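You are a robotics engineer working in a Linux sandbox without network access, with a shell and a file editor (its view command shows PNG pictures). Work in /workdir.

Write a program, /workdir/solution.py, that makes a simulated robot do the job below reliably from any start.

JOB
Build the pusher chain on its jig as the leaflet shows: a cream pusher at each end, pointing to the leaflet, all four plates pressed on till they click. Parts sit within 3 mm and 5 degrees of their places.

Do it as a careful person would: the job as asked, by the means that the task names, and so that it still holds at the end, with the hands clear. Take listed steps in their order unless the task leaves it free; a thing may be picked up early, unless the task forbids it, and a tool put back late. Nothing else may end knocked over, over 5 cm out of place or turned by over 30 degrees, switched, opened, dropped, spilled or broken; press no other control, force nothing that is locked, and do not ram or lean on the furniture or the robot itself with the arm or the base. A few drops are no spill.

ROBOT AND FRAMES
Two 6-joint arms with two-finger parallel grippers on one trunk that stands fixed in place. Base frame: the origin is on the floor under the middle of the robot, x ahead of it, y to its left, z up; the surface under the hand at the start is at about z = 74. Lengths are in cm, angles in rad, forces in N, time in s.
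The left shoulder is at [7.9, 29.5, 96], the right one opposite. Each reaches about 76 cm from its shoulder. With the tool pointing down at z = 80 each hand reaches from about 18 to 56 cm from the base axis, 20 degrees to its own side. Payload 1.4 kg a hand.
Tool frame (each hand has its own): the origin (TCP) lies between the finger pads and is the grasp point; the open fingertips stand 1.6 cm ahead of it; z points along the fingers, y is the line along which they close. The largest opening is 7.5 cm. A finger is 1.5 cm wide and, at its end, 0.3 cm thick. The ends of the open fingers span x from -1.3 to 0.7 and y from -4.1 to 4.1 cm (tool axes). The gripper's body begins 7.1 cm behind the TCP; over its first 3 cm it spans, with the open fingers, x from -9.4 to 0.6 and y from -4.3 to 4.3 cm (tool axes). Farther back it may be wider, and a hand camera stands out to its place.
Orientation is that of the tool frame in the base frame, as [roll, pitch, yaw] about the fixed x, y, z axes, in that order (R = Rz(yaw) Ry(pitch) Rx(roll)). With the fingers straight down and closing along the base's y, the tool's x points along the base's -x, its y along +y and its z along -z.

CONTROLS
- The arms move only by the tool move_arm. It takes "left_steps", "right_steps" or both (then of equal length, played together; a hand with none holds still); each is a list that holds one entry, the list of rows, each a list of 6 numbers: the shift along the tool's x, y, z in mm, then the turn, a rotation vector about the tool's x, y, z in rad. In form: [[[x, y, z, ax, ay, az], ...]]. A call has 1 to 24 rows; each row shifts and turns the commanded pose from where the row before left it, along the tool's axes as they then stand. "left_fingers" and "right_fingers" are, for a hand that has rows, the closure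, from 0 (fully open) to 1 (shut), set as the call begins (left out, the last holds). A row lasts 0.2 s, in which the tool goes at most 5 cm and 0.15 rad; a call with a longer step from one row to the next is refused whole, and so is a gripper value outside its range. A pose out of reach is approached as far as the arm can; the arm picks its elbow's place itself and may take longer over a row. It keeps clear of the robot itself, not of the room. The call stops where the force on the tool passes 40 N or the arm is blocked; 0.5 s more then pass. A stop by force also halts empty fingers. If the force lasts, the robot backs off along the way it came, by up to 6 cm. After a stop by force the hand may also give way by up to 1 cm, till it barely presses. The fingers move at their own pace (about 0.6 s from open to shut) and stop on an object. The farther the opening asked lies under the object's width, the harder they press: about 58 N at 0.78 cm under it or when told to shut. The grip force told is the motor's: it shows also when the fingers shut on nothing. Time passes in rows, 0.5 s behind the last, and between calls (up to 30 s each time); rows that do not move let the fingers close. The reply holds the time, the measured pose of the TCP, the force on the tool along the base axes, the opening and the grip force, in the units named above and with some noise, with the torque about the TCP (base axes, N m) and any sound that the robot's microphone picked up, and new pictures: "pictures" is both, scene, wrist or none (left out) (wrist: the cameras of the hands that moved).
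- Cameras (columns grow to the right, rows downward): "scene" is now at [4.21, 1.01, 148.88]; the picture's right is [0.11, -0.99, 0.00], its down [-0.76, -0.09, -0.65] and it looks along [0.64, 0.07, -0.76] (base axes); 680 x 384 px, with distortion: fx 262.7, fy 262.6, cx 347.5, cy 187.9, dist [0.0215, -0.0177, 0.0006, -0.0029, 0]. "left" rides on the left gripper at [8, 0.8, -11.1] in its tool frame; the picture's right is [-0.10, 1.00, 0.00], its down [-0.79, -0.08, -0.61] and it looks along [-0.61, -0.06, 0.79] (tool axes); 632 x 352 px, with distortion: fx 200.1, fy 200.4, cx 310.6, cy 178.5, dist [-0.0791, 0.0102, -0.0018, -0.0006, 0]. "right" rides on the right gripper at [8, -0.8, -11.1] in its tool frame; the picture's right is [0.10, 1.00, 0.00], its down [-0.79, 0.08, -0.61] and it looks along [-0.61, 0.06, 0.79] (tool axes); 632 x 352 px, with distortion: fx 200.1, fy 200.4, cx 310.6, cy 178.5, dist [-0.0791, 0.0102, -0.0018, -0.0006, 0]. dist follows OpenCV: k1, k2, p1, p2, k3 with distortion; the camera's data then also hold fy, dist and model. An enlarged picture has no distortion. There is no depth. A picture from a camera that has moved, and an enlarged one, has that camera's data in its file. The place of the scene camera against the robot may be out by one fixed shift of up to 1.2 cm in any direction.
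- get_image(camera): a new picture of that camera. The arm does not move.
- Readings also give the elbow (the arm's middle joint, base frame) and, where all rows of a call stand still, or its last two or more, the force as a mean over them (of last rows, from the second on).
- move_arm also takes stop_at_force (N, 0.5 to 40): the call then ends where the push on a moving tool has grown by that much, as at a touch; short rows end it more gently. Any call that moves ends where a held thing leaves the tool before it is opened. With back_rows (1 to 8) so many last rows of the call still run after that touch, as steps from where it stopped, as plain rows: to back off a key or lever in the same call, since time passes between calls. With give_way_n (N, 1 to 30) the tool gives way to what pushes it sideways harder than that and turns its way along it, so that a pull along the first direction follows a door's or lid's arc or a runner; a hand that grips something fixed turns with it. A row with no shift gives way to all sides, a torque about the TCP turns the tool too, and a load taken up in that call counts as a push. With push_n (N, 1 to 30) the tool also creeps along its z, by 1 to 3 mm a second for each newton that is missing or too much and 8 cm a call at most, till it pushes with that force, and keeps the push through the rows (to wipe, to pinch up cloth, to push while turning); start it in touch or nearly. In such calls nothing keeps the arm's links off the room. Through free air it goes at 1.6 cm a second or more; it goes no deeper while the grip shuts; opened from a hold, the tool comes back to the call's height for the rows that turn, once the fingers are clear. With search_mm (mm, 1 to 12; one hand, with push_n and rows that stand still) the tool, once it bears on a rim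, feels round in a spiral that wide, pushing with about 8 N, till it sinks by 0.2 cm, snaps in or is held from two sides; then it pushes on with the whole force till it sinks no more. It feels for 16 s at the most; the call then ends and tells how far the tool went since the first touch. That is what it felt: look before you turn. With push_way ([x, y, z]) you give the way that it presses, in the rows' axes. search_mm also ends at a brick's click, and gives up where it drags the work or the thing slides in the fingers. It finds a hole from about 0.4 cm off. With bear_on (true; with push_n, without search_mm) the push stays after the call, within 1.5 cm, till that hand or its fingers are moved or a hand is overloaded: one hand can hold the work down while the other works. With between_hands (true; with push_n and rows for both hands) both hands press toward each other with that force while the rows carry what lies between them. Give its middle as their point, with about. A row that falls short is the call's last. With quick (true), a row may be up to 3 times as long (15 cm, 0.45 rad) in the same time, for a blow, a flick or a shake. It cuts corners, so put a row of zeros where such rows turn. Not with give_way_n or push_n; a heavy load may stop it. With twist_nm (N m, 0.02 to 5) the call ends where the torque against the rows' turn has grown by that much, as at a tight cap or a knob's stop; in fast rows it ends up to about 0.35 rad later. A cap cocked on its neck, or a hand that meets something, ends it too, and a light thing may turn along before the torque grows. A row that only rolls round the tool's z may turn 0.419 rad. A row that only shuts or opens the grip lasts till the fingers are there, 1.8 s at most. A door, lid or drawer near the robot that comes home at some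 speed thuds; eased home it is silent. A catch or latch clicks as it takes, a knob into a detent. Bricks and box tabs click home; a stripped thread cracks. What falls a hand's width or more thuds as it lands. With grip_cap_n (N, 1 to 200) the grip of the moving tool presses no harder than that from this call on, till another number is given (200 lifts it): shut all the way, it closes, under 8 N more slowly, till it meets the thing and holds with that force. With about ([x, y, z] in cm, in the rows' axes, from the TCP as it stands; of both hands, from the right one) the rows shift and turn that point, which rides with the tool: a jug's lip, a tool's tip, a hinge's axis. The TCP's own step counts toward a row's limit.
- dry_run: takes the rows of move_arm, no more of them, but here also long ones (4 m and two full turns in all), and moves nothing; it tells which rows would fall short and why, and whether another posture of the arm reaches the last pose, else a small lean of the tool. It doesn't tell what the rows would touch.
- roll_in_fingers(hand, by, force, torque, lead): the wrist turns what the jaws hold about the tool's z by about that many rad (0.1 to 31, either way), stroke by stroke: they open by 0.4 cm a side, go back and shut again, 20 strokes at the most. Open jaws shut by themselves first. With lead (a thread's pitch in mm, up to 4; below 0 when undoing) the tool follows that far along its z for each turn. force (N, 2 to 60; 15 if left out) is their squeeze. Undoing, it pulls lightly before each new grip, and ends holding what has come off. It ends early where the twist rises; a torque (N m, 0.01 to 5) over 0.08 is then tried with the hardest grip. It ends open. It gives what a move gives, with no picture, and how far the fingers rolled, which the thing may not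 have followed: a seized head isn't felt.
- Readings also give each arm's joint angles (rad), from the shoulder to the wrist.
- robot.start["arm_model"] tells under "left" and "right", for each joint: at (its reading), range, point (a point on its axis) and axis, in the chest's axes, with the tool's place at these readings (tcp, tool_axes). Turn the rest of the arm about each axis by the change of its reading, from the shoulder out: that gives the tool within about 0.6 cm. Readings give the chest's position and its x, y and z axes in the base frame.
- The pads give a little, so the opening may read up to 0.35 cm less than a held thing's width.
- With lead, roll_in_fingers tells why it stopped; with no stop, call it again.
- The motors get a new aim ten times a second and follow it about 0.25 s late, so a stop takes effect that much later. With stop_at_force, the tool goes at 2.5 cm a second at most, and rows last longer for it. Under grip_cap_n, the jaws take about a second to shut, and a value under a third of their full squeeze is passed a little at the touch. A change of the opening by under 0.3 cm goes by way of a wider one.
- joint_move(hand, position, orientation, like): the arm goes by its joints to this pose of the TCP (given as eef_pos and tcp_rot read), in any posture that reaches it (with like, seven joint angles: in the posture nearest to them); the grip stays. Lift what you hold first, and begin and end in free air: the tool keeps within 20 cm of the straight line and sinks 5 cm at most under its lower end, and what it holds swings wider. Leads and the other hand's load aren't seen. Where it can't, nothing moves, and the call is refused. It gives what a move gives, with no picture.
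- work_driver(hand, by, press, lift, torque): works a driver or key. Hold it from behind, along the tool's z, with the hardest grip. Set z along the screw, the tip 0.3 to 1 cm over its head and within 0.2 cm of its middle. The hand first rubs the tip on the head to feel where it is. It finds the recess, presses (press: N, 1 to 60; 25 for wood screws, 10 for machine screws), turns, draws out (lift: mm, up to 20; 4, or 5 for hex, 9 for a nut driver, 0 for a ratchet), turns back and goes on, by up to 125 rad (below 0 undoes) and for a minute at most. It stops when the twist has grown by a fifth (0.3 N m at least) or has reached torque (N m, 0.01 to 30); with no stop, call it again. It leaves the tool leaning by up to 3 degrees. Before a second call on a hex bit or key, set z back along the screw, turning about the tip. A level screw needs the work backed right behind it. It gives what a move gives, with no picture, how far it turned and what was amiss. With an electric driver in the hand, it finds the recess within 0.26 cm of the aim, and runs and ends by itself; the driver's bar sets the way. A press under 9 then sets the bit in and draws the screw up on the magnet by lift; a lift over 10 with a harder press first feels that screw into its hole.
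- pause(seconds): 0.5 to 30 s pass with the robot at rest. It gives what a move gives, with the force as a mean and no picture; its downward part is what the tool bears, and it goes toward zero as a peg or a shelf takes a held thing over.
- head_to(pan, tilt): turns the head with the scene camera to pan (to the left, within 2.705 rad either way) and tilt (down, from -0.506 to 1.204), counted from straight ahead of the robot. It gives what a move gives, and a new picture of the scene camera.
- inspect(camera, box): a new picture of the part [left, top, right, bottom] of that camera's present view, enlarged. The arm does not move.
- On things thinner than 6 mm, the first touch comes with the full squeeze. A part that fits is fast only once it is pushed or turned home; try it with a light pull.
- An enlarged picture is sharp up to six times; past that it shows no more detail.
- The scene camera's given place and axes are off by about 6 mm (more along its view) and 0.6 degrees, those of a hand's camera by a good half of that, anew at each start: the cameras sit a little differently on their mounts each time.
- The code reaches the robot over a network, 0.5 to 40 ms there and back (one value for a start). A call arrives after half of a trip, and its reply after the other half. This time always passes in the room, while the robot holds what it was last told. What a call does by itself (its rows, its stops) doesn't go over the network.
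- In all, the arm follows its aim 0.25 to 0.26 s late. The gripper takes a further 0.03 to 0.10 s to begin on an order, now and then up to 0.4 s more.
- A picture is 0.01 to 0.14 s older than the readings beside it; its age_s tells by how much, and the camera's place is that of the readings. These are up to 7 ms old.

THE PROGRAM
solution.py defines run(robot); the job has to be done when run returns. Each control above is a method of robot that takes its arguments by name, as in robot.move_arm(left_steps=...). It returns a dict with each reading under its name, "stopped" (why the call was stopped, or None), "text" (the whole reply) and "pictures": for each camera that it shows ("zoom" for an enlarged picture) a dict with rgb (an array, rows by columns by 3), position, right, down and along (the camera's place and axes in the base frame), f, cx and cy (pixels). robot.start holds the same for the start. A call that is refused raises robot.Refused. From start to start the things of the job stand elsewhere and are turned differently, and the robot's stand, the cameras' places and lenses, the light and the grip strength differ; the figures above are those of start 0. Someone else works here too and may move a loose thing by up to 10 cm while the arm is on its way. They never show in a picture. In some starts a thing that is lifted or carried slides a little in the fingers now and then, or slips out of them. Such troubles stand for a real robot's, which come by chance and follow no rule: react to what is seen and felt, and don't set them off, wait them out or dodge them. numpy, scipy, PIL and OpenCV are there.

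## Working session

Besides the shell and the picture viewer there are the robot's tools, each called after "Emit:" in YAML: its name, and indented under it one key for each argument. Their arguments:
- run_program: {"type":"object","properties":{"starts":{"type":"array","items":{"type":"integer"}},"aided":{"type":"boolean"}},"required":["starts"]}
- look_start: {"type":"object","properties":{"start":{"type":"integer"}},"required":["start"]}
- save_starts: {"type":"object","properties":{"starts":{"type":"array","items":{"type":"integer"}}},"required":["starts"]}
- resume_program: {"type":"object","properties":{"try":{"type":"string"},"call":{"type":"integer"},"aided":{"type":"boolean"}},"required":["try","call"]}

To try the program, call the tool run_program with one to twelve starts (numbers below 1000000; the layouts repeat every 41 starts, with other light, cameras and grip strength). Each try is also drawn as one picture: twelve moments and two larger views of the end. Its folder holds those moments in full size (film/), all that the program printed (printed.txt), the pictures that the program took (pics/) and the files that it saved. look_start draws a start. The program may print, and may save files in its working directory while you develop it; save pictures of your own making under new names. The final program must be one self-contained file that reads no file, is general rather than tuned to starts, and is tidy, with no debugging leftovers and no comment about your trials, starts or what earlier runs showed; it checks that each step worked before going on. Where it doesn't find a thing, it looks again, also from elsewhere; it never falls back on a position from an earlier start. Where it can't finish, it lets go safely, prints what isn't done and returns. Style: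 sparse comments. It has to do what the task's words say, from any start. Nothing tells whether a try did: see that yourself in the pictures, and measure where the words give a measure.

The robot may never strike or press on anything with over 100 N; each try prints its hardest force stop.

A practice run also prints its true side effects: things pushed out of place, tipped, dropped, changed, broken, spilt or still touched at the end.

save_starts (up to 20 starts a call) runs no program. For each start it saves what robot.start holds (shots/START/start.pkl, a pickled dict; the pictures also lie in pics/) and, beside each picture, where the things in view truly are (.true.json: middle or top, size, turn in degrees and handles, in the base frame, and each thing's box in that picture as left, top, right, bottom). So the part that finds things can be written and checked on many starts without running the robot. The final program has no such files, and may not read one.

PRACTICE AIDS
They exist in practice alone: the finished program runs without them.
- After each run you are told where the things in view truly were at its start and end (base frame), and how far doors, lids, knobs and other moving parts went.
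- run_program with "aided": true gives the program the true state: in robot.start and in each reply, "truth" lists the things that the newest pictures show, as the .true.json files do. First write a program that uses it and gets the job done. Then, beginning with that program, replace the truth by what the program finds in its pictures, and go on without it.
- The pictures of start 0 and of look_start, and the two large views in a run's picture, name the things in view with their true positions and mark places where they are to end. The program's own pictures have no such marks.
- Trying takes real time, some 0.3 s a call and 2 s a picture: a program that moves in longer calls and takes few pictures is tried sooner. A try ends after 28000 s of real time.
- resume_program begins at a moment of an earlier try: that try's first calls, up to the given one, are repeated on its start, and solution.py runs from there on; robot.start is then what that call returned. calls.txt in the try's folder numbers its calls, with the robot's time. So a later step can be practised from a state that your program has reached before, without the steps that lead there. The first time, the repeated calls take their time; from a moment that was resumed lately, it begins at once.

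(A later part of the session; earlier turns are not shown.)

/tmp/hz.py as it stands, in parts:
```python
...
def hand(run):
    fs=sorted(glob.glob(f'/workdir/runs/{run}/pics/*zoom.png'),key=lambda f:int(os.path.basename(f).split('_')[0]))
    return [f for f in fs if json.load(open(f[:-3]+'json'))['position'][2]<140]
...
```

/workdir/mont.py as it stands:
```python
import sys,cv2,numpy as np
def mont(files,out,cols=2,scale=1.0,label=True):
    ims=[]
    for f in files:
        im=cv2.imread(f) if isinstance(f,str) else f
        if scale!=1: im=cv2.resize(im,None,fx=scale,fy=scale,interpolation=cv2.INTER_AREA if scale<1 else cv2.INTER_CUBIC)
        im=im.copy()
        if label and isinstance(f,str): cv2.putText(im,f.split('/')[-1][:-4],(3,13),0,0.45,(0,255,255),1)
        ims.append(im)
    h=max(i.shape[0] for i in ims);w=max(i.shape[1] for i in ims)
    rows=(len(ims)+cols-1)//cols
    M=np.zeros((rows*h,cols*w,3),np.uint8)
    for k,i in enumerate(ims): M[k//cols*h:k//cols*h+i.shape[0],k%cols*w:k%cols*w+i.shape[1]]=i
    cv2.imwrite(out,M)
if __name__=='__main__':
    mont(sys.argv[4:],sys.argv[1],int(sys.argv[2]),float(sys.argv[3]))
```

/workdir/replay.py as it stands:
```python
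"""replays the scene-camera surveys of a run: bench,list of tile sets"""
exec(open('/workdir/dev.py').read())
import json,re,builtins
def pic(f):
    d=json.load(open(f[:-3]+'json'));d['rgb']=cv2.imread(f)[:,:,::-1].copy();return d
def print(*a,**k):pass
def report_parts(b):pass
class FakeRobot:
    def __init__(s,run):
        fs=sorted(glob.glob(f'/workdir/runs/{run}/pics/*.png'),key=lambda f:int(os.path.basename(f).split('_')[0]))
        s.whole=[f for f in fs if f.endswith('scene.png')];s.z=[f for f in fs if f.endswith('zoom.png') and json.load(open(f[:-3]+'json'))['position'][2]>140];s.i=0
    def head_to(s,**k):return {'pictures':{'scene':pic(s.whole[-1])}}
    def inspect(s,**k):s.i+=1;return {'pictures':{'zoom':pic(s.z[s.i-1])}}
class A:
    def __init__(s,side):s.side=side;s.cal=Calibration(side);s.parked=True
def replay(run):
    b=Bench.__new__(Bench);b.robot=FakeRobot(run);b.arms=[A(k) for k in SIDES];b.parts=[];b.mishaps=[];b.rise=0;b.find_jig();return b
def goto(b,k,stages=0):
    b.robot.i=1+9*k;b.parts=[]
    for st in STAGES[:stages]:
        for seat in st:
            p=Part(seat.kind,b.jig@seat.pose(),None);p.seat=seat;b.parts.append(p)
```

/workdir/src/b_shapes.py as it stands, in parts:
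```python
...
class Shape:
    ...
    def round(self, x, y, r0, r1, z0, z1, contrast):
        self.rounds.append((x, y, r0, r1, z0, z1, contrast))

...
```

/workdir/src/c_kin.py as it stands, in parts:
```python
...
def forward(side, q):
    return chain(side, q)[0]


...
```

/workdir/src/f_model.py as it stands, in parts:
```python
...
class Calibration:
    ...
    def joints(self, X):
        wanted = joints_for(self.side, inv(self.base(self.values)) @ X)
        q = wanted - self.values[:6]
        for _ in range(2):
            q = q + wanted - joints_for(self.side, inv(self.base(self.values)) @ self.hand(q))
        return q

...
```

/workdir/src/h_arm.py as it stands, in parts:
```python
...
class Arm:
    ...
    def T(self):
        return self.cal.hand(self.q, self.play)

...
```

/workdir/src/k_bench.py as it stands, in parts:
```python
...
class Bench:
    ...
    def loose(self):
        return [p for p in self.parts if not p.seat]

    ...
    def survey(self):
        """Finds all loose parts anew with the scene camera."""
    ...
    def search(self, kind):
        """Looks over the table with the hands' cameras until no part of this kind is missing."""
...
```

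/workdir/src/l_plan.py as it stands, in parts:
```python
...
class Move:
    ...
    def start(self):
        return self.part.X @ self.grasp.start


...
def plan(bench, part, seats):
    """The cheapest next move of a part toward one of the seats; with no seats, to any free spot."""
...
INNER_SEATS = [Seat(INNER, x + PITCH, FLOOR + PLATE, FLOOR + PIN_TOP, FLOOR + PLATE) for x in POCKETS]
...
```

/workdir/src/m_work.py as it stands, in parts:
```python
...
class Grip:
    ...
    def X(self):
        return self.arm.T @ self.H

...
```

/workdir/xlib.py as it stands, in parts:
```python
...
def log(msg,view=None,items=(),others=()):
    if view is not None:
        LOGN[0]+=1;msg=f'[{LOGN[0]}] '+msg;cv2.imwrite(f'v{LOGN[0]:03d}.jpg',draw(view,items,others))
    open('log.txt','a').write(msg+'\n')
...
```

View /tmp/m.png

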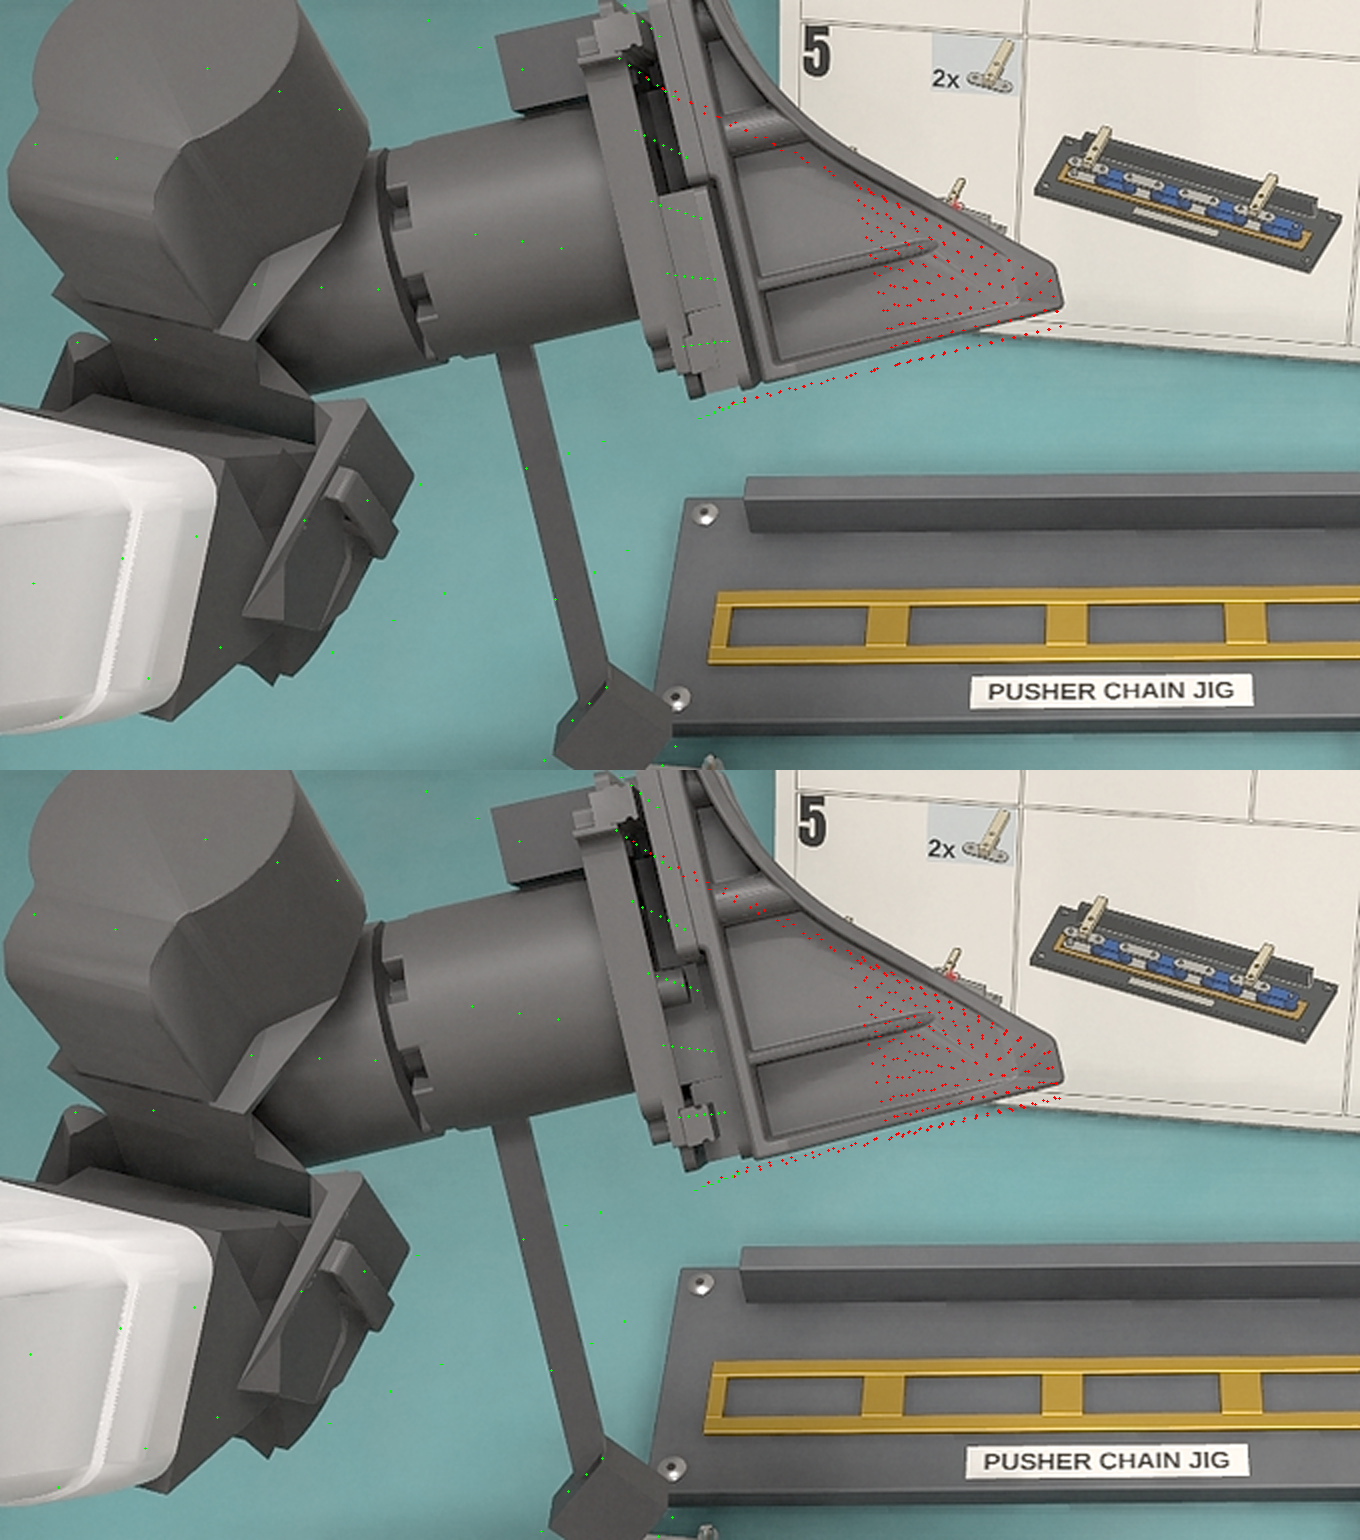

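```bash
cd /workdir; cat > /tmp/e3.py <<'E'
exec(open('/workdir/replay.py').read())
P=builtins.print
b=replay('018_start47');P(b.jig[:3,3]);goto(b,2,1);b.survey()
for p in b.loose():P(p.kind,p.X[:3,3])
q=np.array([0.32,1.35,0.49,1.22,1.3,1.49]);T=forward('left',q);P(T.round(2))
a=b.arms[0];P(a.cal.hand(q).round(2))
p=min(b.loose(),key=lambda p:np.linalg.norm(p.X[:2,3]-(36,-1.6)))
m=plan(b,p,INNER_SEATS);P(m.cost,m.seat.x,m.start.round(2),(m.X@m.grasp.G).round(2),a.cal.joints(m.start),a.cal.joints(m.X@m.grasp.G))
E
python /tmp/e3.py; grep -E '^\[(49|5[0-7])\]|learn left' runs/018_start47/log.txt | cut -c1-150; cd runs/018_start47;  python ../../mont.py /tmp/m.png 2 1 v050.jpg v051.jpg v054.jpg v056.jpg
```

```text
[56.873  0.392 74.   ]
pusher plate [ 60.48  -23.653  74.007]
pusher plate [ 49.569 -10.892  74.417]
inner link [50.212 -3.216 74.003]
inner link [36.43  -1.807 73.977]
inner link [ 45.773 -40.068  74.018]
inner link [ 67.176 -44.944  74.024]
plain plate [ 50.39  -19.525  74.587]
plain plate [46.789  6.932 74.662]
[[-0.4  -0.92 -0.01 54.94]
 [-0.88  0.39 -0.28  4.64]
 [ 0.26 -0.1  -0.96 78.84]
 [ 0.    0.    0.    1.  ]]
[[-0.4  -0.92 -0.01 54.95]
 [-0.88  0.39 -0.27  4.83]
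 [ 0.25 -0.1  -0.96 78.68]
 [ 0.    0.    0.    1.  ]]
0.8056880587430864 14.4 [[-0.39 -0.92 -0.08 36.29]
 [-0.89  0.39 -0.25 -2.  ]
 [ 0.26 -0.02 -0.97 76.1 ]
 [ 0.    0.    0.    1.  ]] [[ -0.     1.    -0.    56.88]
 [  0.97   0.     0.26 -13.77]
 [  0.26   0.    -0.97  77.62]
 [  0.     0.     0.     1.  ]] [0.624 0.799 1.699 0.555 1.303 1.799] [ 3.942  2.498 -8.292  3.546  2.081 -3.897]
learn left 0.89 115 [ 0.01 -0.   -0.82  0.   -0.01 -0.  ] 2.95137373835971
learn left 0.91 134 [-0.07 -0.01  0.08  0.   -0.   -0.  ] 3.136815249705583
learn left 0.86 123 [ 0.04  0.01 -0.05  0.   -0.   -0.  ] 1.9302289108572706
learn left 0.84 509 [ 1.42  0.33  1.11 -0.04 -0.05  0.  ] 4.081926204451647
learn left 0.73 215 [-0.13 -0.04 -0.31  0.01  0.   -0.  ] 2.288745149866421
learn left 0.7 411 [ 0.16 -0.29  0.1   0.    0.    0.  ] 4.30815534681884
learn left 0.93 351 [-0.32  0.1  -0.1  -0.01  0.01 -0.  ] 5.776398219451597
learn left 0.9 492 [-0.08  0.04  0.06 -0.   -0.   -0.  ] 1.9281660666748148
learn left 0.69 523 [ 0.2   0.02  0.06 -0.    0.   -0.  ] 4.826808845445404
learn left 0.65 208 [-0.03  0.01 -0.    0.01  0.   -0.  ] 1.88531315730408
learn left 0.84 524 [ 0.03  0.04  0.05 -0.   -0.   -0.  ] 1.7370073333947655
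[49] locate inner link [0.84] ends 0.76 face 1.00 share 1.00 tilt 0.7 z 73.95 d [-3.47  1.65 -0.29 -0.1   1.   -0.02]
[50] locate inner link [0.73] ends 0.69 face 0.75 share 1.00 tilt 0.9 z 74.05 d [ 0.57  0.63  1.03  0.33 -0.71 -0.03]
[51] in hand 0.63 share 0.73 gap 1.66 d [-1.68  0.18  1.81  3.62 -0.61 -0.3 ]
[52] locate inner link [0.85] ends 0.76 face 1.00 share 1.00 tilt 0.6 z 73.94 d [-3.9   1.44 -0.33 -0.14  0.9  -0.1 ]
[53] locate inner link [0.76] ends 0.73 face 0.80 share 1.00 tilt 1.3 z 73.91 d [ 0.17 -0.33 -0.26 -0.28  1.14  0.11]
[54] in hand 0.65 share 0.67 gap 1.66 d [ 0.6  -0.11  1.56 -0.23  0.67 -0.21]
[55] in hand 0.73 share 0.67 gap 1.66 d [ 0.03 -0.01 -0.08  0.11  0.2   0.01]
[56] jig 0.67 n 209 d [ 1.34  0.71  1.25 -0.26  0.82  0.13]
[57] in hand 0.72 share 0.68 gap 1.66 d [ 0.47  0.   -0.83 -0.52  1.12  0.07]
```

View /tmp/m.png

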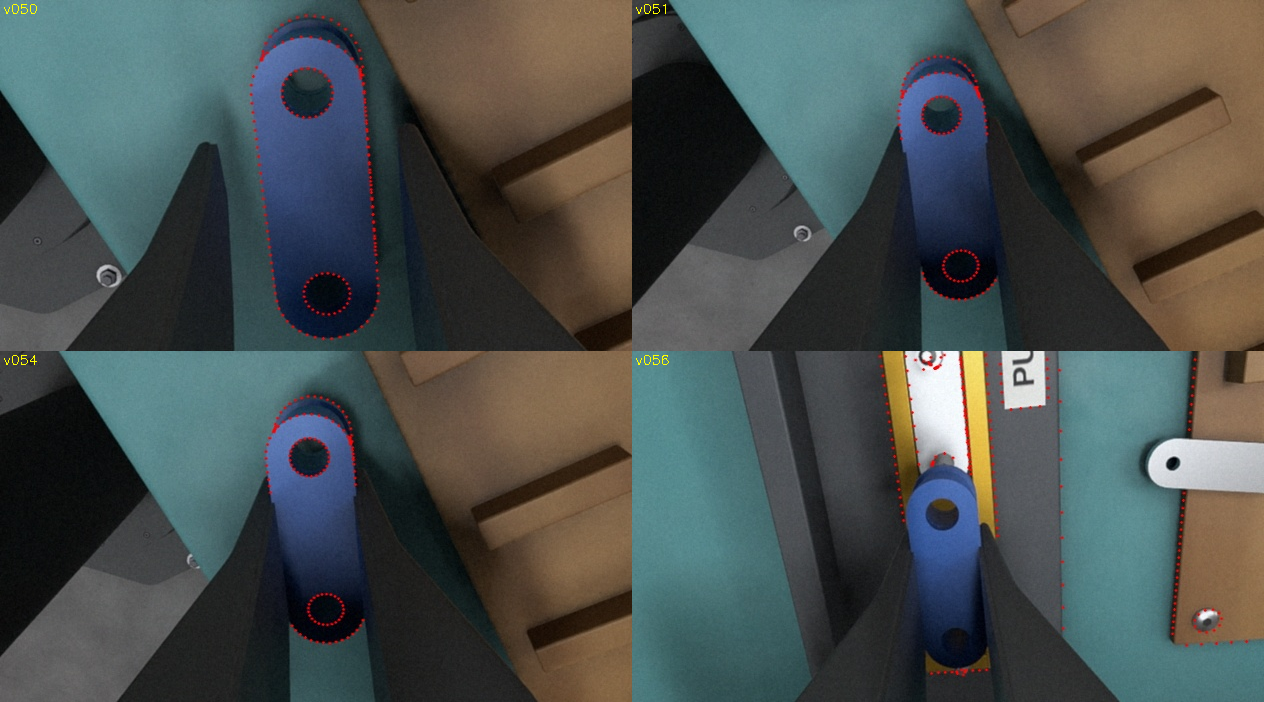

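```bash
cd /workdir; python - <<'E'
import glob,re,numpy as np,collections
np.set_printoptions(precision=1,suppress=True,linewidth=200)
tab=collections.defaultdict(list)
for f in sorted(glob.glob('runs/01[678]_start*/log.txt')):
    n=0
    for l in open(f):
        if l.startswith('== '):
            m=re.search(r'== (\w+).* w(\S+)/(\S+)',l);key=(m.group(1),m.group(2),m.group(2)==m.group(3));n=0
        if 'in hand' in l:
            n+=1
            m=re.search(r'in hand (\S+).*d \[(.*?)\]',l);v=np.array(m.group(2).split(),float)
            if n==1: tab[key].append(np.r_[float(m.group(1))*10,v])
for k in sorted(tab):
    a=np.array(tab[k]);print(k,len(a),'score',np.percentile(a[:,0],[0,10,50]),'sd',a[:,1:].std(0),'max',np.abs(a[:,1:]).max(0))
E
```

```text
('inner', '1.8', False) 3 score [6.6 6.6 6.7] sd [1.7 0.4 1.5 2.  0.3 1. ] max [2.3 0.8 1.9 4.4 0.6 1.2]
('inner', '1.8', True) 152 score [5.7 6.4 7.4] sd [1.1 0.1 0.9 0.5 0.6 0.4] max [8.  0.4 4.1 3.6 6.3 1.9]
('inner', '5.4', True) 46 score [6.3 6.7 7.7] sd [0.8 0.1 0.8 0.3 0.2 0.2] max [2.1 0.2 2.6 0.7 0.7 0.5]
('pin', '0.78', True) 7 score [6.9 7.  7. ] sd [1.2 0.1 0.5 0.4 0.4 0.3] max [2.6 0.2 1.2 0.8 0.6 0.6]
('pin', '4.38', True) 165 score [5.8 6.5 7.4] sd [0.9 0.1 1.1 0.3 0.3 0.3] max [4.  0.3 6.2 1.1 1.4 1.4]
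('plain', '1.8', True) 79 score [6.2 8.  9.1] sd [1.  0.2 0.9 0.5 0.6 0.4] max [3.1 0.9 3.3 2.8 2.8 1.4]
('plain', '5.4', True) 27 score [6.8 7.4 8.8] sd [0.9 0.1 0.8 0.5 1.4 0.5] max [3.  0.3 2.5 1.6 4.1 1.4]
('pusher', '1.2', False) 1 score [6.9 6.9 6.9] sd [0. 0. 0. 0. 0. 0.] max [1.7 0.2 0.6 0.9 3.3 1.2]
('pusher', '1.2', True) 117 score [5.2 6.4 7.6] sd [0.9 0.1 1.2 0.7 0.5 0.4] max [5.  0.4 6.5 2.2 3.3 2.6]
```

```bash
cd /workdir; python - <<'E'
import glob,re,numpy as np
np.set_printoptions(precision=1,suppress=True,linewidth=200)
for f in sorted(glob.glob('runs/018_start*/log.txt')):
    last=None;n=0
    for l in open(f):
        if l.startswith('== '): head=re.sub(r'\[.*?\]','',l.strip(),1)[13:50]
        if ' over:' in l: n=0;done=False
        m=re.search(r'down (\S+): at \[(.*?)\] rot \[(.*?)\]',l)
        if m:
            v=np.array((m.group(2)+' '+m.group(3)).split(),float);n+=1
            if float(m.group(1))<0 and not done:
                done=True
                if 'w5.4' in head: print(f[9:-8],head,n-1,'in',last,'bottom',v)
            last=v
E
cd runs/018_start6;  python ../../mont.py /tmp/m.png 2 1 v134.jpg v143.jpg v146.jpg v156.jpg v159.jpg v160.jpg
```

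```text
start11   left w5.4/5.4 pitch 22 to -7.200000 4 in [-0.5  0.4 13.2  0.2  0.1  0.1] bottom [-0.4  0.7  0.2  0.3  0.1  0.1]
start11   left w5.4/5.4 pitch 22 to 0.0 cost  9 in [-0.1  0.1 13.2 -0.2 -0.7 -0.2] bottom [ 0.2  0.3  8.1 -0.1 -0.8 -0.2]
start11   right w5.4/5.4 pitch 37 to 14.4 cos 7 in [ 0.5 -0.4  9.4 -0.2  0.3 -0. ] bottom [ 1.6  0.1  0.3 -0.3 -0.2 -0.2]
start11   left w5.4/5.4 pitch 30 to 7.2 cost  3 in [-0.8 -1.3 10.2 -0.5 -0.1 -0. ] bottom [-0.6 -0.8  0.6 -0.1 -0.4 -0. ]
start13   right w5.4/5.4 pitch 22 to 14.4 cos 4 in [ 0.5 -0.5 12.5 -0.2  0.   0. ] bottom [ 0.4 -0.2  0.4 -0.1  0.1  0. ]
start13   right w5.4/5.4 pitch 30 to 7.2 cost 3 in [ 0.3 -0.2 13.   0.1  0.4 -0. ] bottom [ 0.6  0.2  0.   0.2  0.4 -0.2]
start13   right w5.4/5.4 pitch 37 to 0.0 cost 8 in [ 0.1 -0.7 13.4  0.   0.1 -0.1] bottom [ 0.6 -0.1  0.6 -0.1  0.  -0.1]
start19   left w5.4/5.4 pitch 23 to -7.200000 4 in [-0.2 -0.2 12.5  0.1 -0.4  0. ] bottom [-0.5 -0.4 -0.2 -0.1 -0.3  0. ]
start43   right w5.4/5.4 pitch 22 to 7.2 cost 4 in [ 0.6 -0.1 10.8 -0.2 -0.1  0. ] bottom [ 0.4  0.5 -1.  -0.2 -0.   0. ]
start47   right w5.4/5.4 pitch 29 to 7.2 cost 4 in [ 0.1 -0.3 10.3 -0.1 -0.5  0. ] bottom [ 0.8  0.1 -0.1 -0.1 -0.7 -0.1]
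start52   left w5.4/5.4 pitch 22 to -7.200000 3 in [-0.1 -1.1 13.8 -0.1  0.2 -0.1] bottom [-0.1 -0.8 -0.1 -0.   0.2 -0.1]
start52   left w5.4/5.4 pitch 22 to 0.0 cost  4 in [ 0.7  0.4 11.  -0.4 -0.6  0.1] bottom [ 0.4  0.2  1.2 -0.2 -0.7  0. ]
start52   right w5.4/5.4 pitch 37 to 14.4 cos 13 in [-0.2 -1.   5.9  1.4 -2.  -0.2] bottom [-0.6 -0.4  1.5  1.3 -2.  -0.2]
start54   right w5.4/5.4 pitch 22 to 14.4 cos 3 in [ 0.3 -0.7 10.9  0.1  0.   0.1] bottom [ 0.5  0.3 -0.1  0.1 -0.1 -0. ]
start54   right w5.4/5.4 pitch 30 to 7.2 cost 11 in [ 0.2 -1.7 12.3 -0.2 -0.5 -0. ] bottom [-0.4 -0.2  8.   0.1 -0.3 -0.1]
start54   right w5.4/5.4 pitch 37 to 0.0 cost 8 in [-0.8 -0.8  8.1 -0.4 -0.   0.3] bottom [-1.  -0.5  3.2 -0.3  0.1  0.3]
start6   right w5.4/5.4 pitch 23 to 14.4 cos 6 in [-0.   0.2 12.3 -0.1  0.3 -0.1] bottom [-0.1  0.4  1.4  0.3  0.4 -0.1]
start6   right w5.4/5.4 pitch 30 to 7.2 cost 4 in [ 0.3 -0.3 11.8  0.   0.2 -0. ] bottom [-0.4  0.2  0.7  0.3  0.4 -0. ]<stdin>:6: DeprecationWarning: 'count' is passed as positional argument
```

View /tmp/m.png

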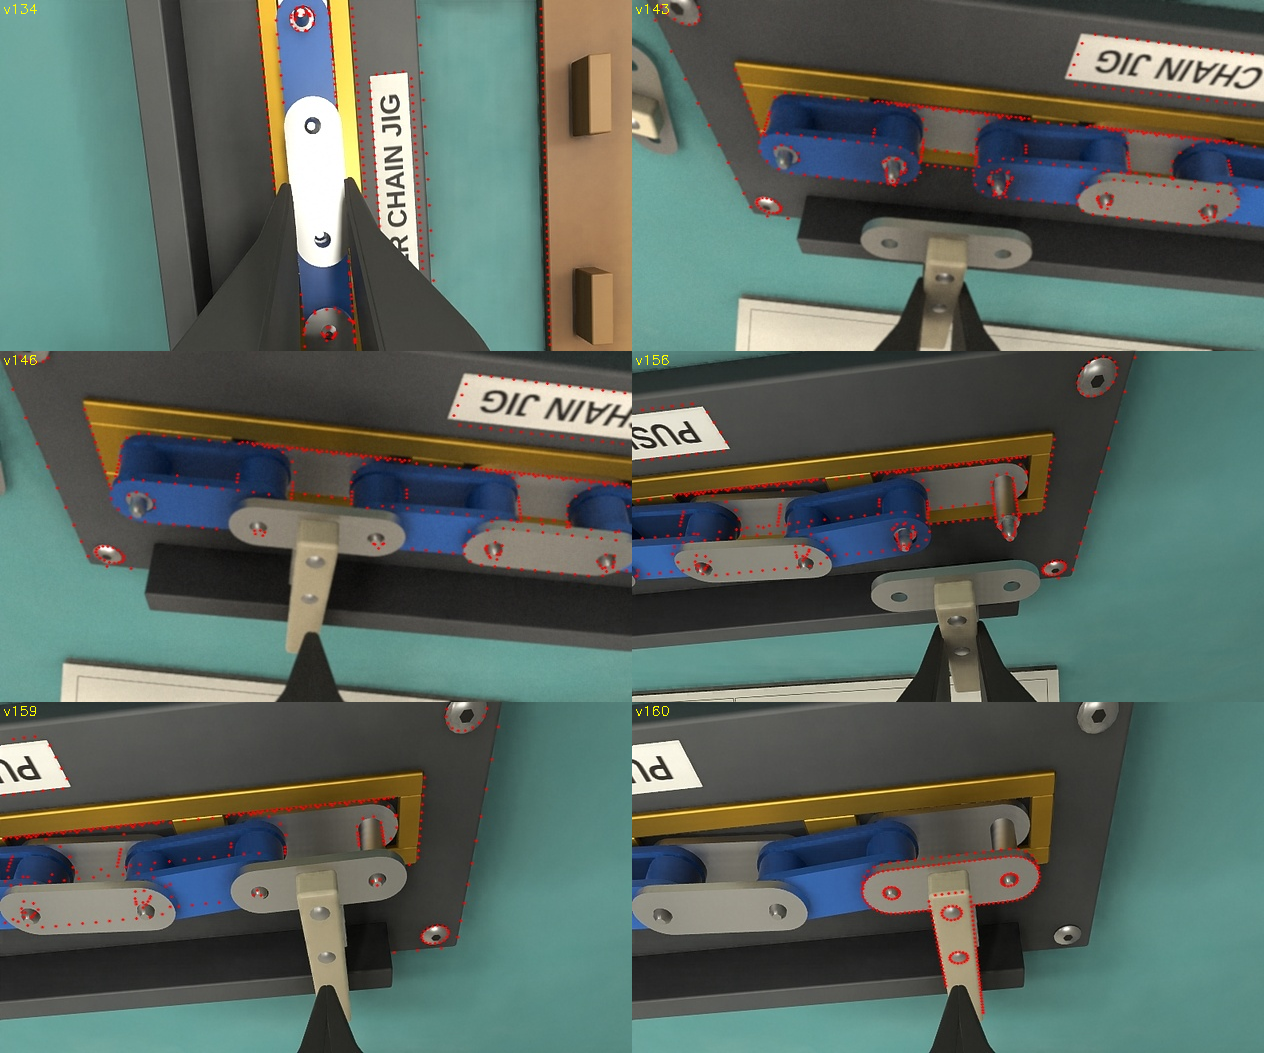

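```bash
cd /workdir; grep -A12 '^\[133\]' runs/018_start6/log.txt | cut -c1-150; python - <<'E'
import glob,re,numpy as np
z=[]
for f in sorted(glob.glob('/workdir/runs/01[678]_start*/log.txt')):
    prev=''
    L=open(f).read().splitlines()
    for i,l in enumerate(L):
        if l.startswith('== '): head=l;k=l.split()[1]
        m=re.search(r'over: at \[(.*?)\]',l)
        if m and k in('plain','pusher') and '016' not in f:
            z.append(float(m.group(1).split()[2]))
            if any('HEARD' in x for x in L[i-6:i]): print(f[14:-8],head,'\n   '+'\n   '.join(L[i-6:i+1]))
print(np.sort(z).round(1))
E
grep -B22 -A3 'has not clicked' runs/018_start1/log.txt | cut -c1-160;  grep -h -A1 'HEARD' runs/018_start*/log.txt | grep force | awk '{print $2}' | sort | uniq -c
```

```text
[133] in hand 0.95 share 0.70 gap 1.63 d [-0.14 -0.06  0.03 -0.22  0.39 -0.07]
[134] jig 0.60 n 251 d [ 0.3   0.21 -0.56 -0.06  0.11  0.02]
   HEARD snap
   servo 7 [ 0.8   0.4   1.93 -0.41 -0.41 -0.04]
   trim 15 [ 0.34 -0.3   0.  ]
  over: at [-0.3  -0.27  3.08] rot [-0.6   0.52  0.01] F [ 3.9 -2.  -1.3] gap 1.63
   pusher plate [0.93 0.89] next 0.42

  part pusher plate [ 58.08 -21.38  74.05] tilt 0 score 0.93
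  part pusher plate [49.25 -9.92 74.49] tilt 11 score 0.89
[135] locate pusher plate [0.83] ends 0.73 face 0.70 share 0.91 tilt 10.0 z 74.50 d [-2.72 -1.77  0.08  0.05 -1.24  0.3 ]
== pusher plate [ 48.97 -10.09] right w1.2/1.2 pitch 15 to [ 42.93 -20.51  74.  ] cost 3.2
   servo 1 [ 1.13 -0.25  1.84  0.15 -0.03 -0.26]
018_start6 == plain plate [50.78 18.44] left w1.8/1.8 pitch 31 to 3.6 cost 7.2 
      servo 7 [ 0.71 -0.95  1.07  0.06 -0.19 -0.23]
   [133] in hand 0.95 share 0.70 gap 1.63 d [-0.14 -0.06  0.03 -0.22  0.39 -0.07]
   [134] jig 0.60 n 251 d [ 0.3   0.21 -0.56 -0.06  0.11  0.02]
      HEARD snap
      servo 7 [ 0.8   0.4   1.93 -0.41 -0.41 -0.04]
      trim 15 [ 0.34 -0.3   0.  ]
     over: at [-0.3  -0.27  3.08] rot [-0.6   0.52  0.01] F [ 3.9 -2.  -1.3] gap 1.63
[ 2.4  3.1  3.7  3.9  4.   4.   4.1  4.5  4.5  4.6  4.6  4.7  4.7  4.9
  5.   5.1  5.3  5.4  5.5  5.5  5.6  5.7  5.8  5.8  5.9  5.9  5.9  6.
  6.   6.2  6.2  6.3  6.3  6.4  6.4  6.5  6.7  6.8  6.8  6.8  6.9  6.9
  6.9  7.   7.   7.   7.1  7.1  7.2  7.2  7.3  7.4  7.5  7.6  7.6  7.7
  7.7  7.7  7.7  7.8  7.8  7.9  7.9  7.9  8.   8.   8.1  8.1  8.1  8.2
  8.2  8.3  8.3  8.5  8.5  8.6  8.8  8.9  8.9  8.9  9.   9.   9.   9.1
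  9.1  9.2  9.3  9.3  9.4  9.4  9.8 10.8]
   servo 4 [-0.36  0.4   0.2   0.16  0.12  0.16]
   servo 4 [-0.88 -0.38 -1.67  0.1   0.01  0.19]
shut gap 1.63 for 1.8 touches True miss [ 1.21  1.21  0.67  0.13  0.01 -0.27] F [-3.03 -2.1  11.8 ]
[88] in hand 0.80 share 0.74 gap 1.63 d [ 1.67  0.11  0.43  0.42 -0.65  1.41]
   servo 1 [ 0.89 -0.59 -0.77  0.03 -0.11  0.15]
[89] in hand 0.63 share 0.74 gap 1.63 d [ 0.94 -0.17 -2.08 -1.21  0.82  0.27]
[90] jig 0.55 n 482 d [-0.56  0.61  0.71  0.53  0.07 -0.04]
   servo 3 [ 0.75  0.09 -1.3   0.08 -0.02 -0.02]
[91] in hand 0.73 share 0.75 gap 1.63 d [ 0.05 -0.19 -0.09  0.12  0.12  0.12]
[92] jig 0.57 n 477 d [-0.14  0.    0.35 -0.16 -0.    0.15]
   servo 2 [-0.56 -0.08 -0.74 -0.01  0.28 -0.01]
   trim 7 [-0.3  -0.19 -0.22]
  over: at [-0.19  0.3   8.07] rot [ 0.17 -0.06  0.22] F [0.5 0.7 0.8] gap 1.63
press [ 90.  -22.5]
   servo 0 [ 1.75  0.39  0.96 -0.1  -0.39  0.09]
[93] jig 0.44 n 463 d [ 0.84 -1.3  -0.18 -0.07 -0.03  0.05]
[94] examine 0.87 [-2.93  0.11  7.05] rot [ 0.82 -0.09  1.04]
   servo 7 [-1.04  1.52  1.37  0.01  0.11  0.04]
   force 4 off [ 0.41  3.17 -2.66] F [-0.74 -2.21  4.45] snaps 0
   force 8 off [ 0.62  3.47 -6.7 ] F [ 0.62 -1.24  6.97] snaps 0
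   force 12 off [  0.54   4.03 -12.64] F [ 1.88 -1.52  9.19] snaps 0
NOT SEATED
Setback: the plain plate has not clicked
   pusher plate [0.93 0.89] next 0.46
   plain plate [0.9  0.89] next 0.43

     42 4
      1 8
```

```bash
cd /workdir; python - <<'E'
import glob,re,numpy as np
R=[]
for f in sorted(glob.glob('/workdir/runs/01[78]_start*/log.txt')):
    L=open(f).read().splitlines()
    for i,l in enumerate(L):
        if l.startswith('== '): head=l;k=l.split()[1]
        m=re.search(r'examine (\S+) \[(.*?)\] rot \[(.*?)\]',l)
        if m and k in('plain','pusher'):
            v=np.array((m.group(2)+' '+m.group(3)).split(),float)
            aside=max(np.hypot(v[0],v[1]+s*18*np.radians(v[5])) for s in(1,-1));proud=v[2]+18*abs(np.radians(v[4]))+9*np.hypot(*np.radians(v[3:5]))
            ok=any('HEARD' in x for x in L[i:i+8])
            R.append((round(proud,1),round(aside,1),ok,m.group(1),k))
R.sort();print([r for r in R if r[1]>1.8 or r[0]>3.5 or not r[2]]);print(len(R))
E
```

```text
[(np.float64(0.8), np.float64(0.8), False, '0.83', 'pusher'), (np.float64(1.0), np.float64(0.7), False, '0.81', 'pusher'), (np.float64(3.0), np.float64(0.7), False, '0.81', 'pusher'), (np.float64(3.6), np.float64(0.8), True, '0.98', 'plain'), (np.float64(3.7), np.float64(0.3), True, '0.98', 'plain'), (np.float64(3.7), np.float64(1.8), True, '0.74', 'pusher'), (np.float64(3.7), np.float64(2.0), True, '0.69', 'pusher'), (np.float64(3.8), np.float64(0.7), True, '0.82', 'pusher'), (np.float64(3.8), np.float64(1.0), True, '0.97', 'plain'), (np.float64(3.9), np.float64(0.9), True, '0.86', 'pusher'), (np.float64(4.0), np.float64(1.2), True, '0.97', 'plain'), (np.float64(4.2), np.float64(1.1), True, '0.97', 'plain'), (np.float64(4.4), np.float64(0.4), True, '0.99', 'plain'), (np.float64(4.4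), np.float64(0.6), True, '0.77', 'pusher'), (np.float64(4.4), np.float64(1.6), True, '0.97', 'plain'), (np.float64(4.9), np.float64(0.7), True, '0.86', 'pusher'), (np.float64(5.4), np.float64(0.4), False, '0.84', 'pusher'), (np.float64(5.9), np.float64(0.5), False, '0.83', 'pusher'), (np.float64(7.2), np.float64(3.0), False, '0.87', 'plain'), (np.float64(9.1), np.float64(1.0), False, '0.85', 'pusher'), (np.float64(9.7), np.float64(1.7), False, '0.78', 'pusher')]
92
```

```bash
cd /workdir; cat src/b_shapes.py; cat dev.py; cat exp_base.py | head -30
```

```text
# ---------------------------------------------------------------- shapes

# An edge is sought as a fall of this mix of red, green and blue from inside to outside.
# ANY and FAINT edges may be of any colour, and FAINT ones may be missing.
ANY, FAINT, WARM, NEUTRAL, BRIGHT, BLUE, DARK = range(7)
CONTRAST = np.array([[0, 0, 0], [0, 0, 0], [1, 0, -1], [1, -1, 0], [.5, .6, .5], [0, -1, 1], [-.5, -.6, -.5]], np.float32)


def rect(x0, x1, y0, y1):
    return np.array([[x0, y0], [x1, y0], [x1, y1], [x0, y1]], float)


def circle(x, y, r, n=24):
    a = np.arange(n) * 2 * np.pi / n
    return np.c_[x + r * np.cos(a), y + r * np.sin(a)]


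def stadium(half, r, n=12):
    a = np.linspace(-np.pi / 2, np.pi / 2, n + 1)
    end = np.c_[half + r * np.cos(a), r * np.sin(a)]
    return np.r_[end, -end]


def lift_to(outline, z):
    return np.c_[outline, np.full(len(outline), z)]


class Solid:
    """A convex body."""

    def __init__(self, points):
        self.points = np.array(points, float)
        self.planes = np.unique(ConvexHull(self.points).equations.round(6), axis=0)
        self.middle = (self.points.min(0) + self.points.max(0)) / 2
        self.radius = np.linalg.norm(self.points - self.middle, axis=1).max()

    def gap(self, points):
        """A lower bound of each point's distance, negative inside."""
        return (points @ self.planes[:, :3].T + self.planes[:, 3]).max(-1)

    def hides(self, points, eye, grow):
        rays = eye - points
        along = np.clip(((self.middle - points) * rays).sum(1) / (rays * rays).sum(1), 0, 1)
        near = np.linalg.norm(points + along[:, None] * rays - self.middle, axis=1) < self.radius + 2 * abs(grow)
        hidden = np.zeros(len(points), bool)
        if near.any():
            start = points[near] @ self.planes[:, :3].T + self.planes[:, 3] - grow
            rate = rays[near] @ self.planes[:, :3].T
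            rate[np.abs(rate) < 1e-9] = 1e-9
            t = -start / rate
            hidden[near] = np.where(rate < 0, t, 0).max(1).clip(0) < np.where(rate > 0, t, 1).min(1).clip(max=1)
        return hidden


def prism(outline, z0, z1):
    return Solid(np.r_[lift_to(outline, z0), lift_to(outline, z1)])


class Shape:
    """Convex bodies, with the edges that a camera can see of them."""

    def __init__(self, step):
        self.step, self.solids, self.rounds = step, [], []
        self.edges = np.zeros((0, 11))

    def body(self, outline, z0, z1):
        self.solids.append(prism(outline, z0, z1))

    def line(self, points, inward, contrast, rim=False, step=None):
        """Edge points along a polyline; a rim counts only where the body ends in the picture."""
        points = np.array(points, float)
        run = np.r_[0, np.linalg.norm(np.diff(points, axis=0), axis=1).cumsum()]
        n = max(2, round(run[-1] / (step or self.step)))
        s = (np.arange(n) + 0.5) * run[-1] / n
        at = np.stack([np.interp(s, run, c) for c in points.T], 1)
        tangent = unit(np.diff(points, axis=0))[np.searchsorted(run, s) - 1]
        self.edges = np.r_[self.edges, np.c_[at, tangent, inward(tangent), np.full(n, contrast), np.full(n, rim)]]

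    def loop(self, outline, z, contrast, hole=False, rim=False, step=None):
        closed = lift_to(np.r_[outline, outline[:1]], z)
        runs = [closed[i:i + 2] for i in range(4)] if len(outline) == 4 else [closed]
        for run in runs:
            if len(run) == 2:
                run = run + np.outer([1, -1], unit(run[1] - run[0])) * 0.12
            self.line(run, lambda t: np.cross(UP, t) * (-1 if hole else 1), contrast, rim, step)

    def foot(self, outline, z, contrast, step=None):
        closed = lift_to(np.r_[outline, outline[:1]], z)
        self.line(closed, lambda t: np.cross(UP, t) * 0.05 + UP, contrast, step=step)

    def round(self, x, y, r0, r1, z0, z1, contrast):
        self.rounds.append((x, y, r0, r1, z0, z1, contrast))

    def add(self, other, X, thin=1):
        """Takes in another shape that stands upright at the pose X."""
        self.solids += [Solid(apply(X, solid.points)) for solid in other.solids]
        e, R = other.edges[::thin], X[:3, :3]
        self.edges = np.r_[self.edges, np.c_[apply(X, e[:, :3]), e[:, 3:6] @ R.T, e[:, 6:9] @ R.T, e[:, 9:]]]
        for x, y, r0, r1, z0, z1, contrast in other.rounds:
            self.round(*apply(X, (x, y, 0))[:2], r0, r1, z0 + X[2, 3], z1 + X[2, 3], contrast)

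    def visible(self, eye):
        """Rows of point, tangent, inward direction and contrast, seen from the eye."""
        rows = [self.edges]
        for x, y, r0, r1, z0, z1, contrast in self.rounds:
            ahead = np.r_[eye[:2] - (x, y), 0]
            cosine = r0 / max(np.linalg.norm(ahead), r0)
            if cosine > 0.3:
                continue
            n = max(2, round((z1 - z0) / self.step))
            k = (np.arange(n)[:, None] + 0.5) / n
            for side in (1, -1):
                out = unit(ahead) * cosine + side * np.cross(UP, unit(ahead)) * np.sqrt(1 - cosine ** 2)
                a, b = (x, y, z0) + out * r0, (x, y, z1) + out * r1
                rows.append(np.c_[a + k * (b - a), np.tile(np.r_[unit(b - a), -out, contrast, 0], (n, 1))])
        rows = np.concatenate(rows)
        rows = rows[(rows[:, 10] == 0) | (((eye - rows[:, :3]) * rows[:, 6:9]).sum(1) > 0)]
        return rows[~self.hides(rows[:, :3], eye, -0.012)]

    def hides(self, points, eye, grow):
        hidden = np.zeros(len(points), bool)
        for solid in self.solids:
            hidden |= solid.hides(points, eye, grow)
        return hidden

    def gap(self, points, within=2.0):
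        least = np.full(len(points), within)
        for solid in self.solids:
            near = np.linalg.norm(points - solid.middle, axis=1) < solid.radius + within
            if near.any():
                least[near] = np.minimum(least[near], solid.gap(points[near]))
        return least


import pickle,glob,time,sys,os
for f in sorted(glob.glob('/workdir/src/*.py')):
    exec(compile(open(f).read(),f,'exec'))
from mont import mont
np.set_printoptions(precision=3,suppress=True,linewidth=200)
STARTS=[0,1,2,4,5,6,7,10,11,13,15,16,17,18]
def data(s): return pickle.load(open(glob.glob(f'/workdir/runs/00[78]_start{s}/log.pkl')[0],'rb'))
def draw(view,items,k=1,im=None,others=()):
    if im is None: im=cv2.resize(view.rgb[:,:,::-1],None,fx=k,fy=k,interpolation=cv2.INTER_CUBIC)
    for shape,X,*col in items:
        rows=shape.visible(apply(inv(X),view.X[:3,3]));P=apply(X,rows[:,:3]);P=P[view.shows(P,others)]
        for u in view.project(P): cv2.circle(im,tuple(np.rint(((u+.5)*k-.5)*8).astype(int)),6,col[0] if col else (0,0,255),-1,cv2.LINE_AA,3)
    return im
def crop(im,view,c,half,k=1,size=300):
    u=(view.project(c)[0]+.5)*k-.5;h=half*view.scale(c)*k
    return cv2.warpAffine(im,np.array([[size/2/h,0,size/2-u[0]*size/2/h],[0,size/2/h,size/2-u[1]*size/2/h]]),(size,size),flags=cv2.INTER_LINEAR)
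def text(im,s,y=14): cv2.putText(im,s,(3,y),0,.45,(0,0,0),3);cv2.putText(im,s,(3,y),0,.45,(0,255,255),1);return im
MOUNT={s:mount(s) for s in SIDES}
def toolpose(e):
    r=e['r'];s=e['side'];return pose(r[s+'_eef_pos'],Rotation.from_euler('xyz',r[s+'_tcp_rot']).as_matrix())
def qof(e): return np.delete(np.array(e['r'][e['side']+'_joint angles']),2)
def handview(e,key='pic'):
    V=View(e[key]);gap=round(e['r'][e['side']+'_finger_gap'],1);V.blockers=[(gripper(gap),inv(MOUNT[e['side']]))];return V
def truepose(t):
    off={'pin link':[0,0,1.4],'inner link':[0,0,.9],'plain plate':[0,0,.15],'pusher plate':[0,2.8,.65]}[t['name']];R=rz(t['yaw']*DEG)
    return pose(np.array(t['centre'])-R@off,R)
JIGS=pickle.load(open('/workdir/jigs.pkl','rb'))
import numpy as np, cv2, pickle, time
from scipy.spatial.transform import Rotation as Rot
np.set_printoptions(precision=3,suppress=True,linewidth=200)
def rpy(a): return Rot.from_euler('xyz',a).as_matrix()
def rv(v): return Rot.from_rotvec(v).as_matrix()
def logR(R): return Rot.from_matrix(R).as_rotvec()
DOWN=np.diag([-1.,1,-1])
def Rz(a): return rv([0,0,a])
LOG=[]
class Hand:
    def __init__(s,robot,side):
        s.robot=robot;s.side=side;s.take(robot.start);s.cp=s.p.copy();s.cR=s.R.copy()
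    def take(s,r):
        s.r=r;s.p=np.array(r[s.side+'_eef_pos']);s.R=rpy(r[s.side+'_tcp_rot']);s.q=np.array(r[s.side+'_joint angles']);s.F=np.array(r[s.side+'_wrist_force']);s.gap=r[s.side+'_finger_gap']
    def rows(s,p,R,step=3.,astep=0.12,n=None):
        p=np.array(p,float);w=logR(s.cR.T@R)
        n=n or max(1,int(np.ceil(max(np.linalg.norm(p-s.cp)/step,np.linalg.norm(w)/astep))))
        out=[];Rk=s.cR
        for k in range(n):
            out.append([*(Rk.T@(p-s.cp)/n*10),*(w/n)]);Rk=Rk@rv(w/n)
        return [[float(x) for x in r] for r in out]
    def go(s,p,R=None,fingers=None,step=3.,still=0,n=None,**kw):
        R=s.cR if R is None else R
        rows=s.rows(p,R,step,n=n)+[[0.]*6]*still
        for i in range(0,len(rows),24):
            a={s.side+'_steps':[rows[i:i+24]]}
            if fingers is not None:a[s.side+'_fingers']=fingers
            r=s.robot.move_arm(**a,**kw);s.take(r)
            if r['stopped']:print('STOP',r['stopped']);break
        s.cp=np.array(p,float);s.cR=R
```

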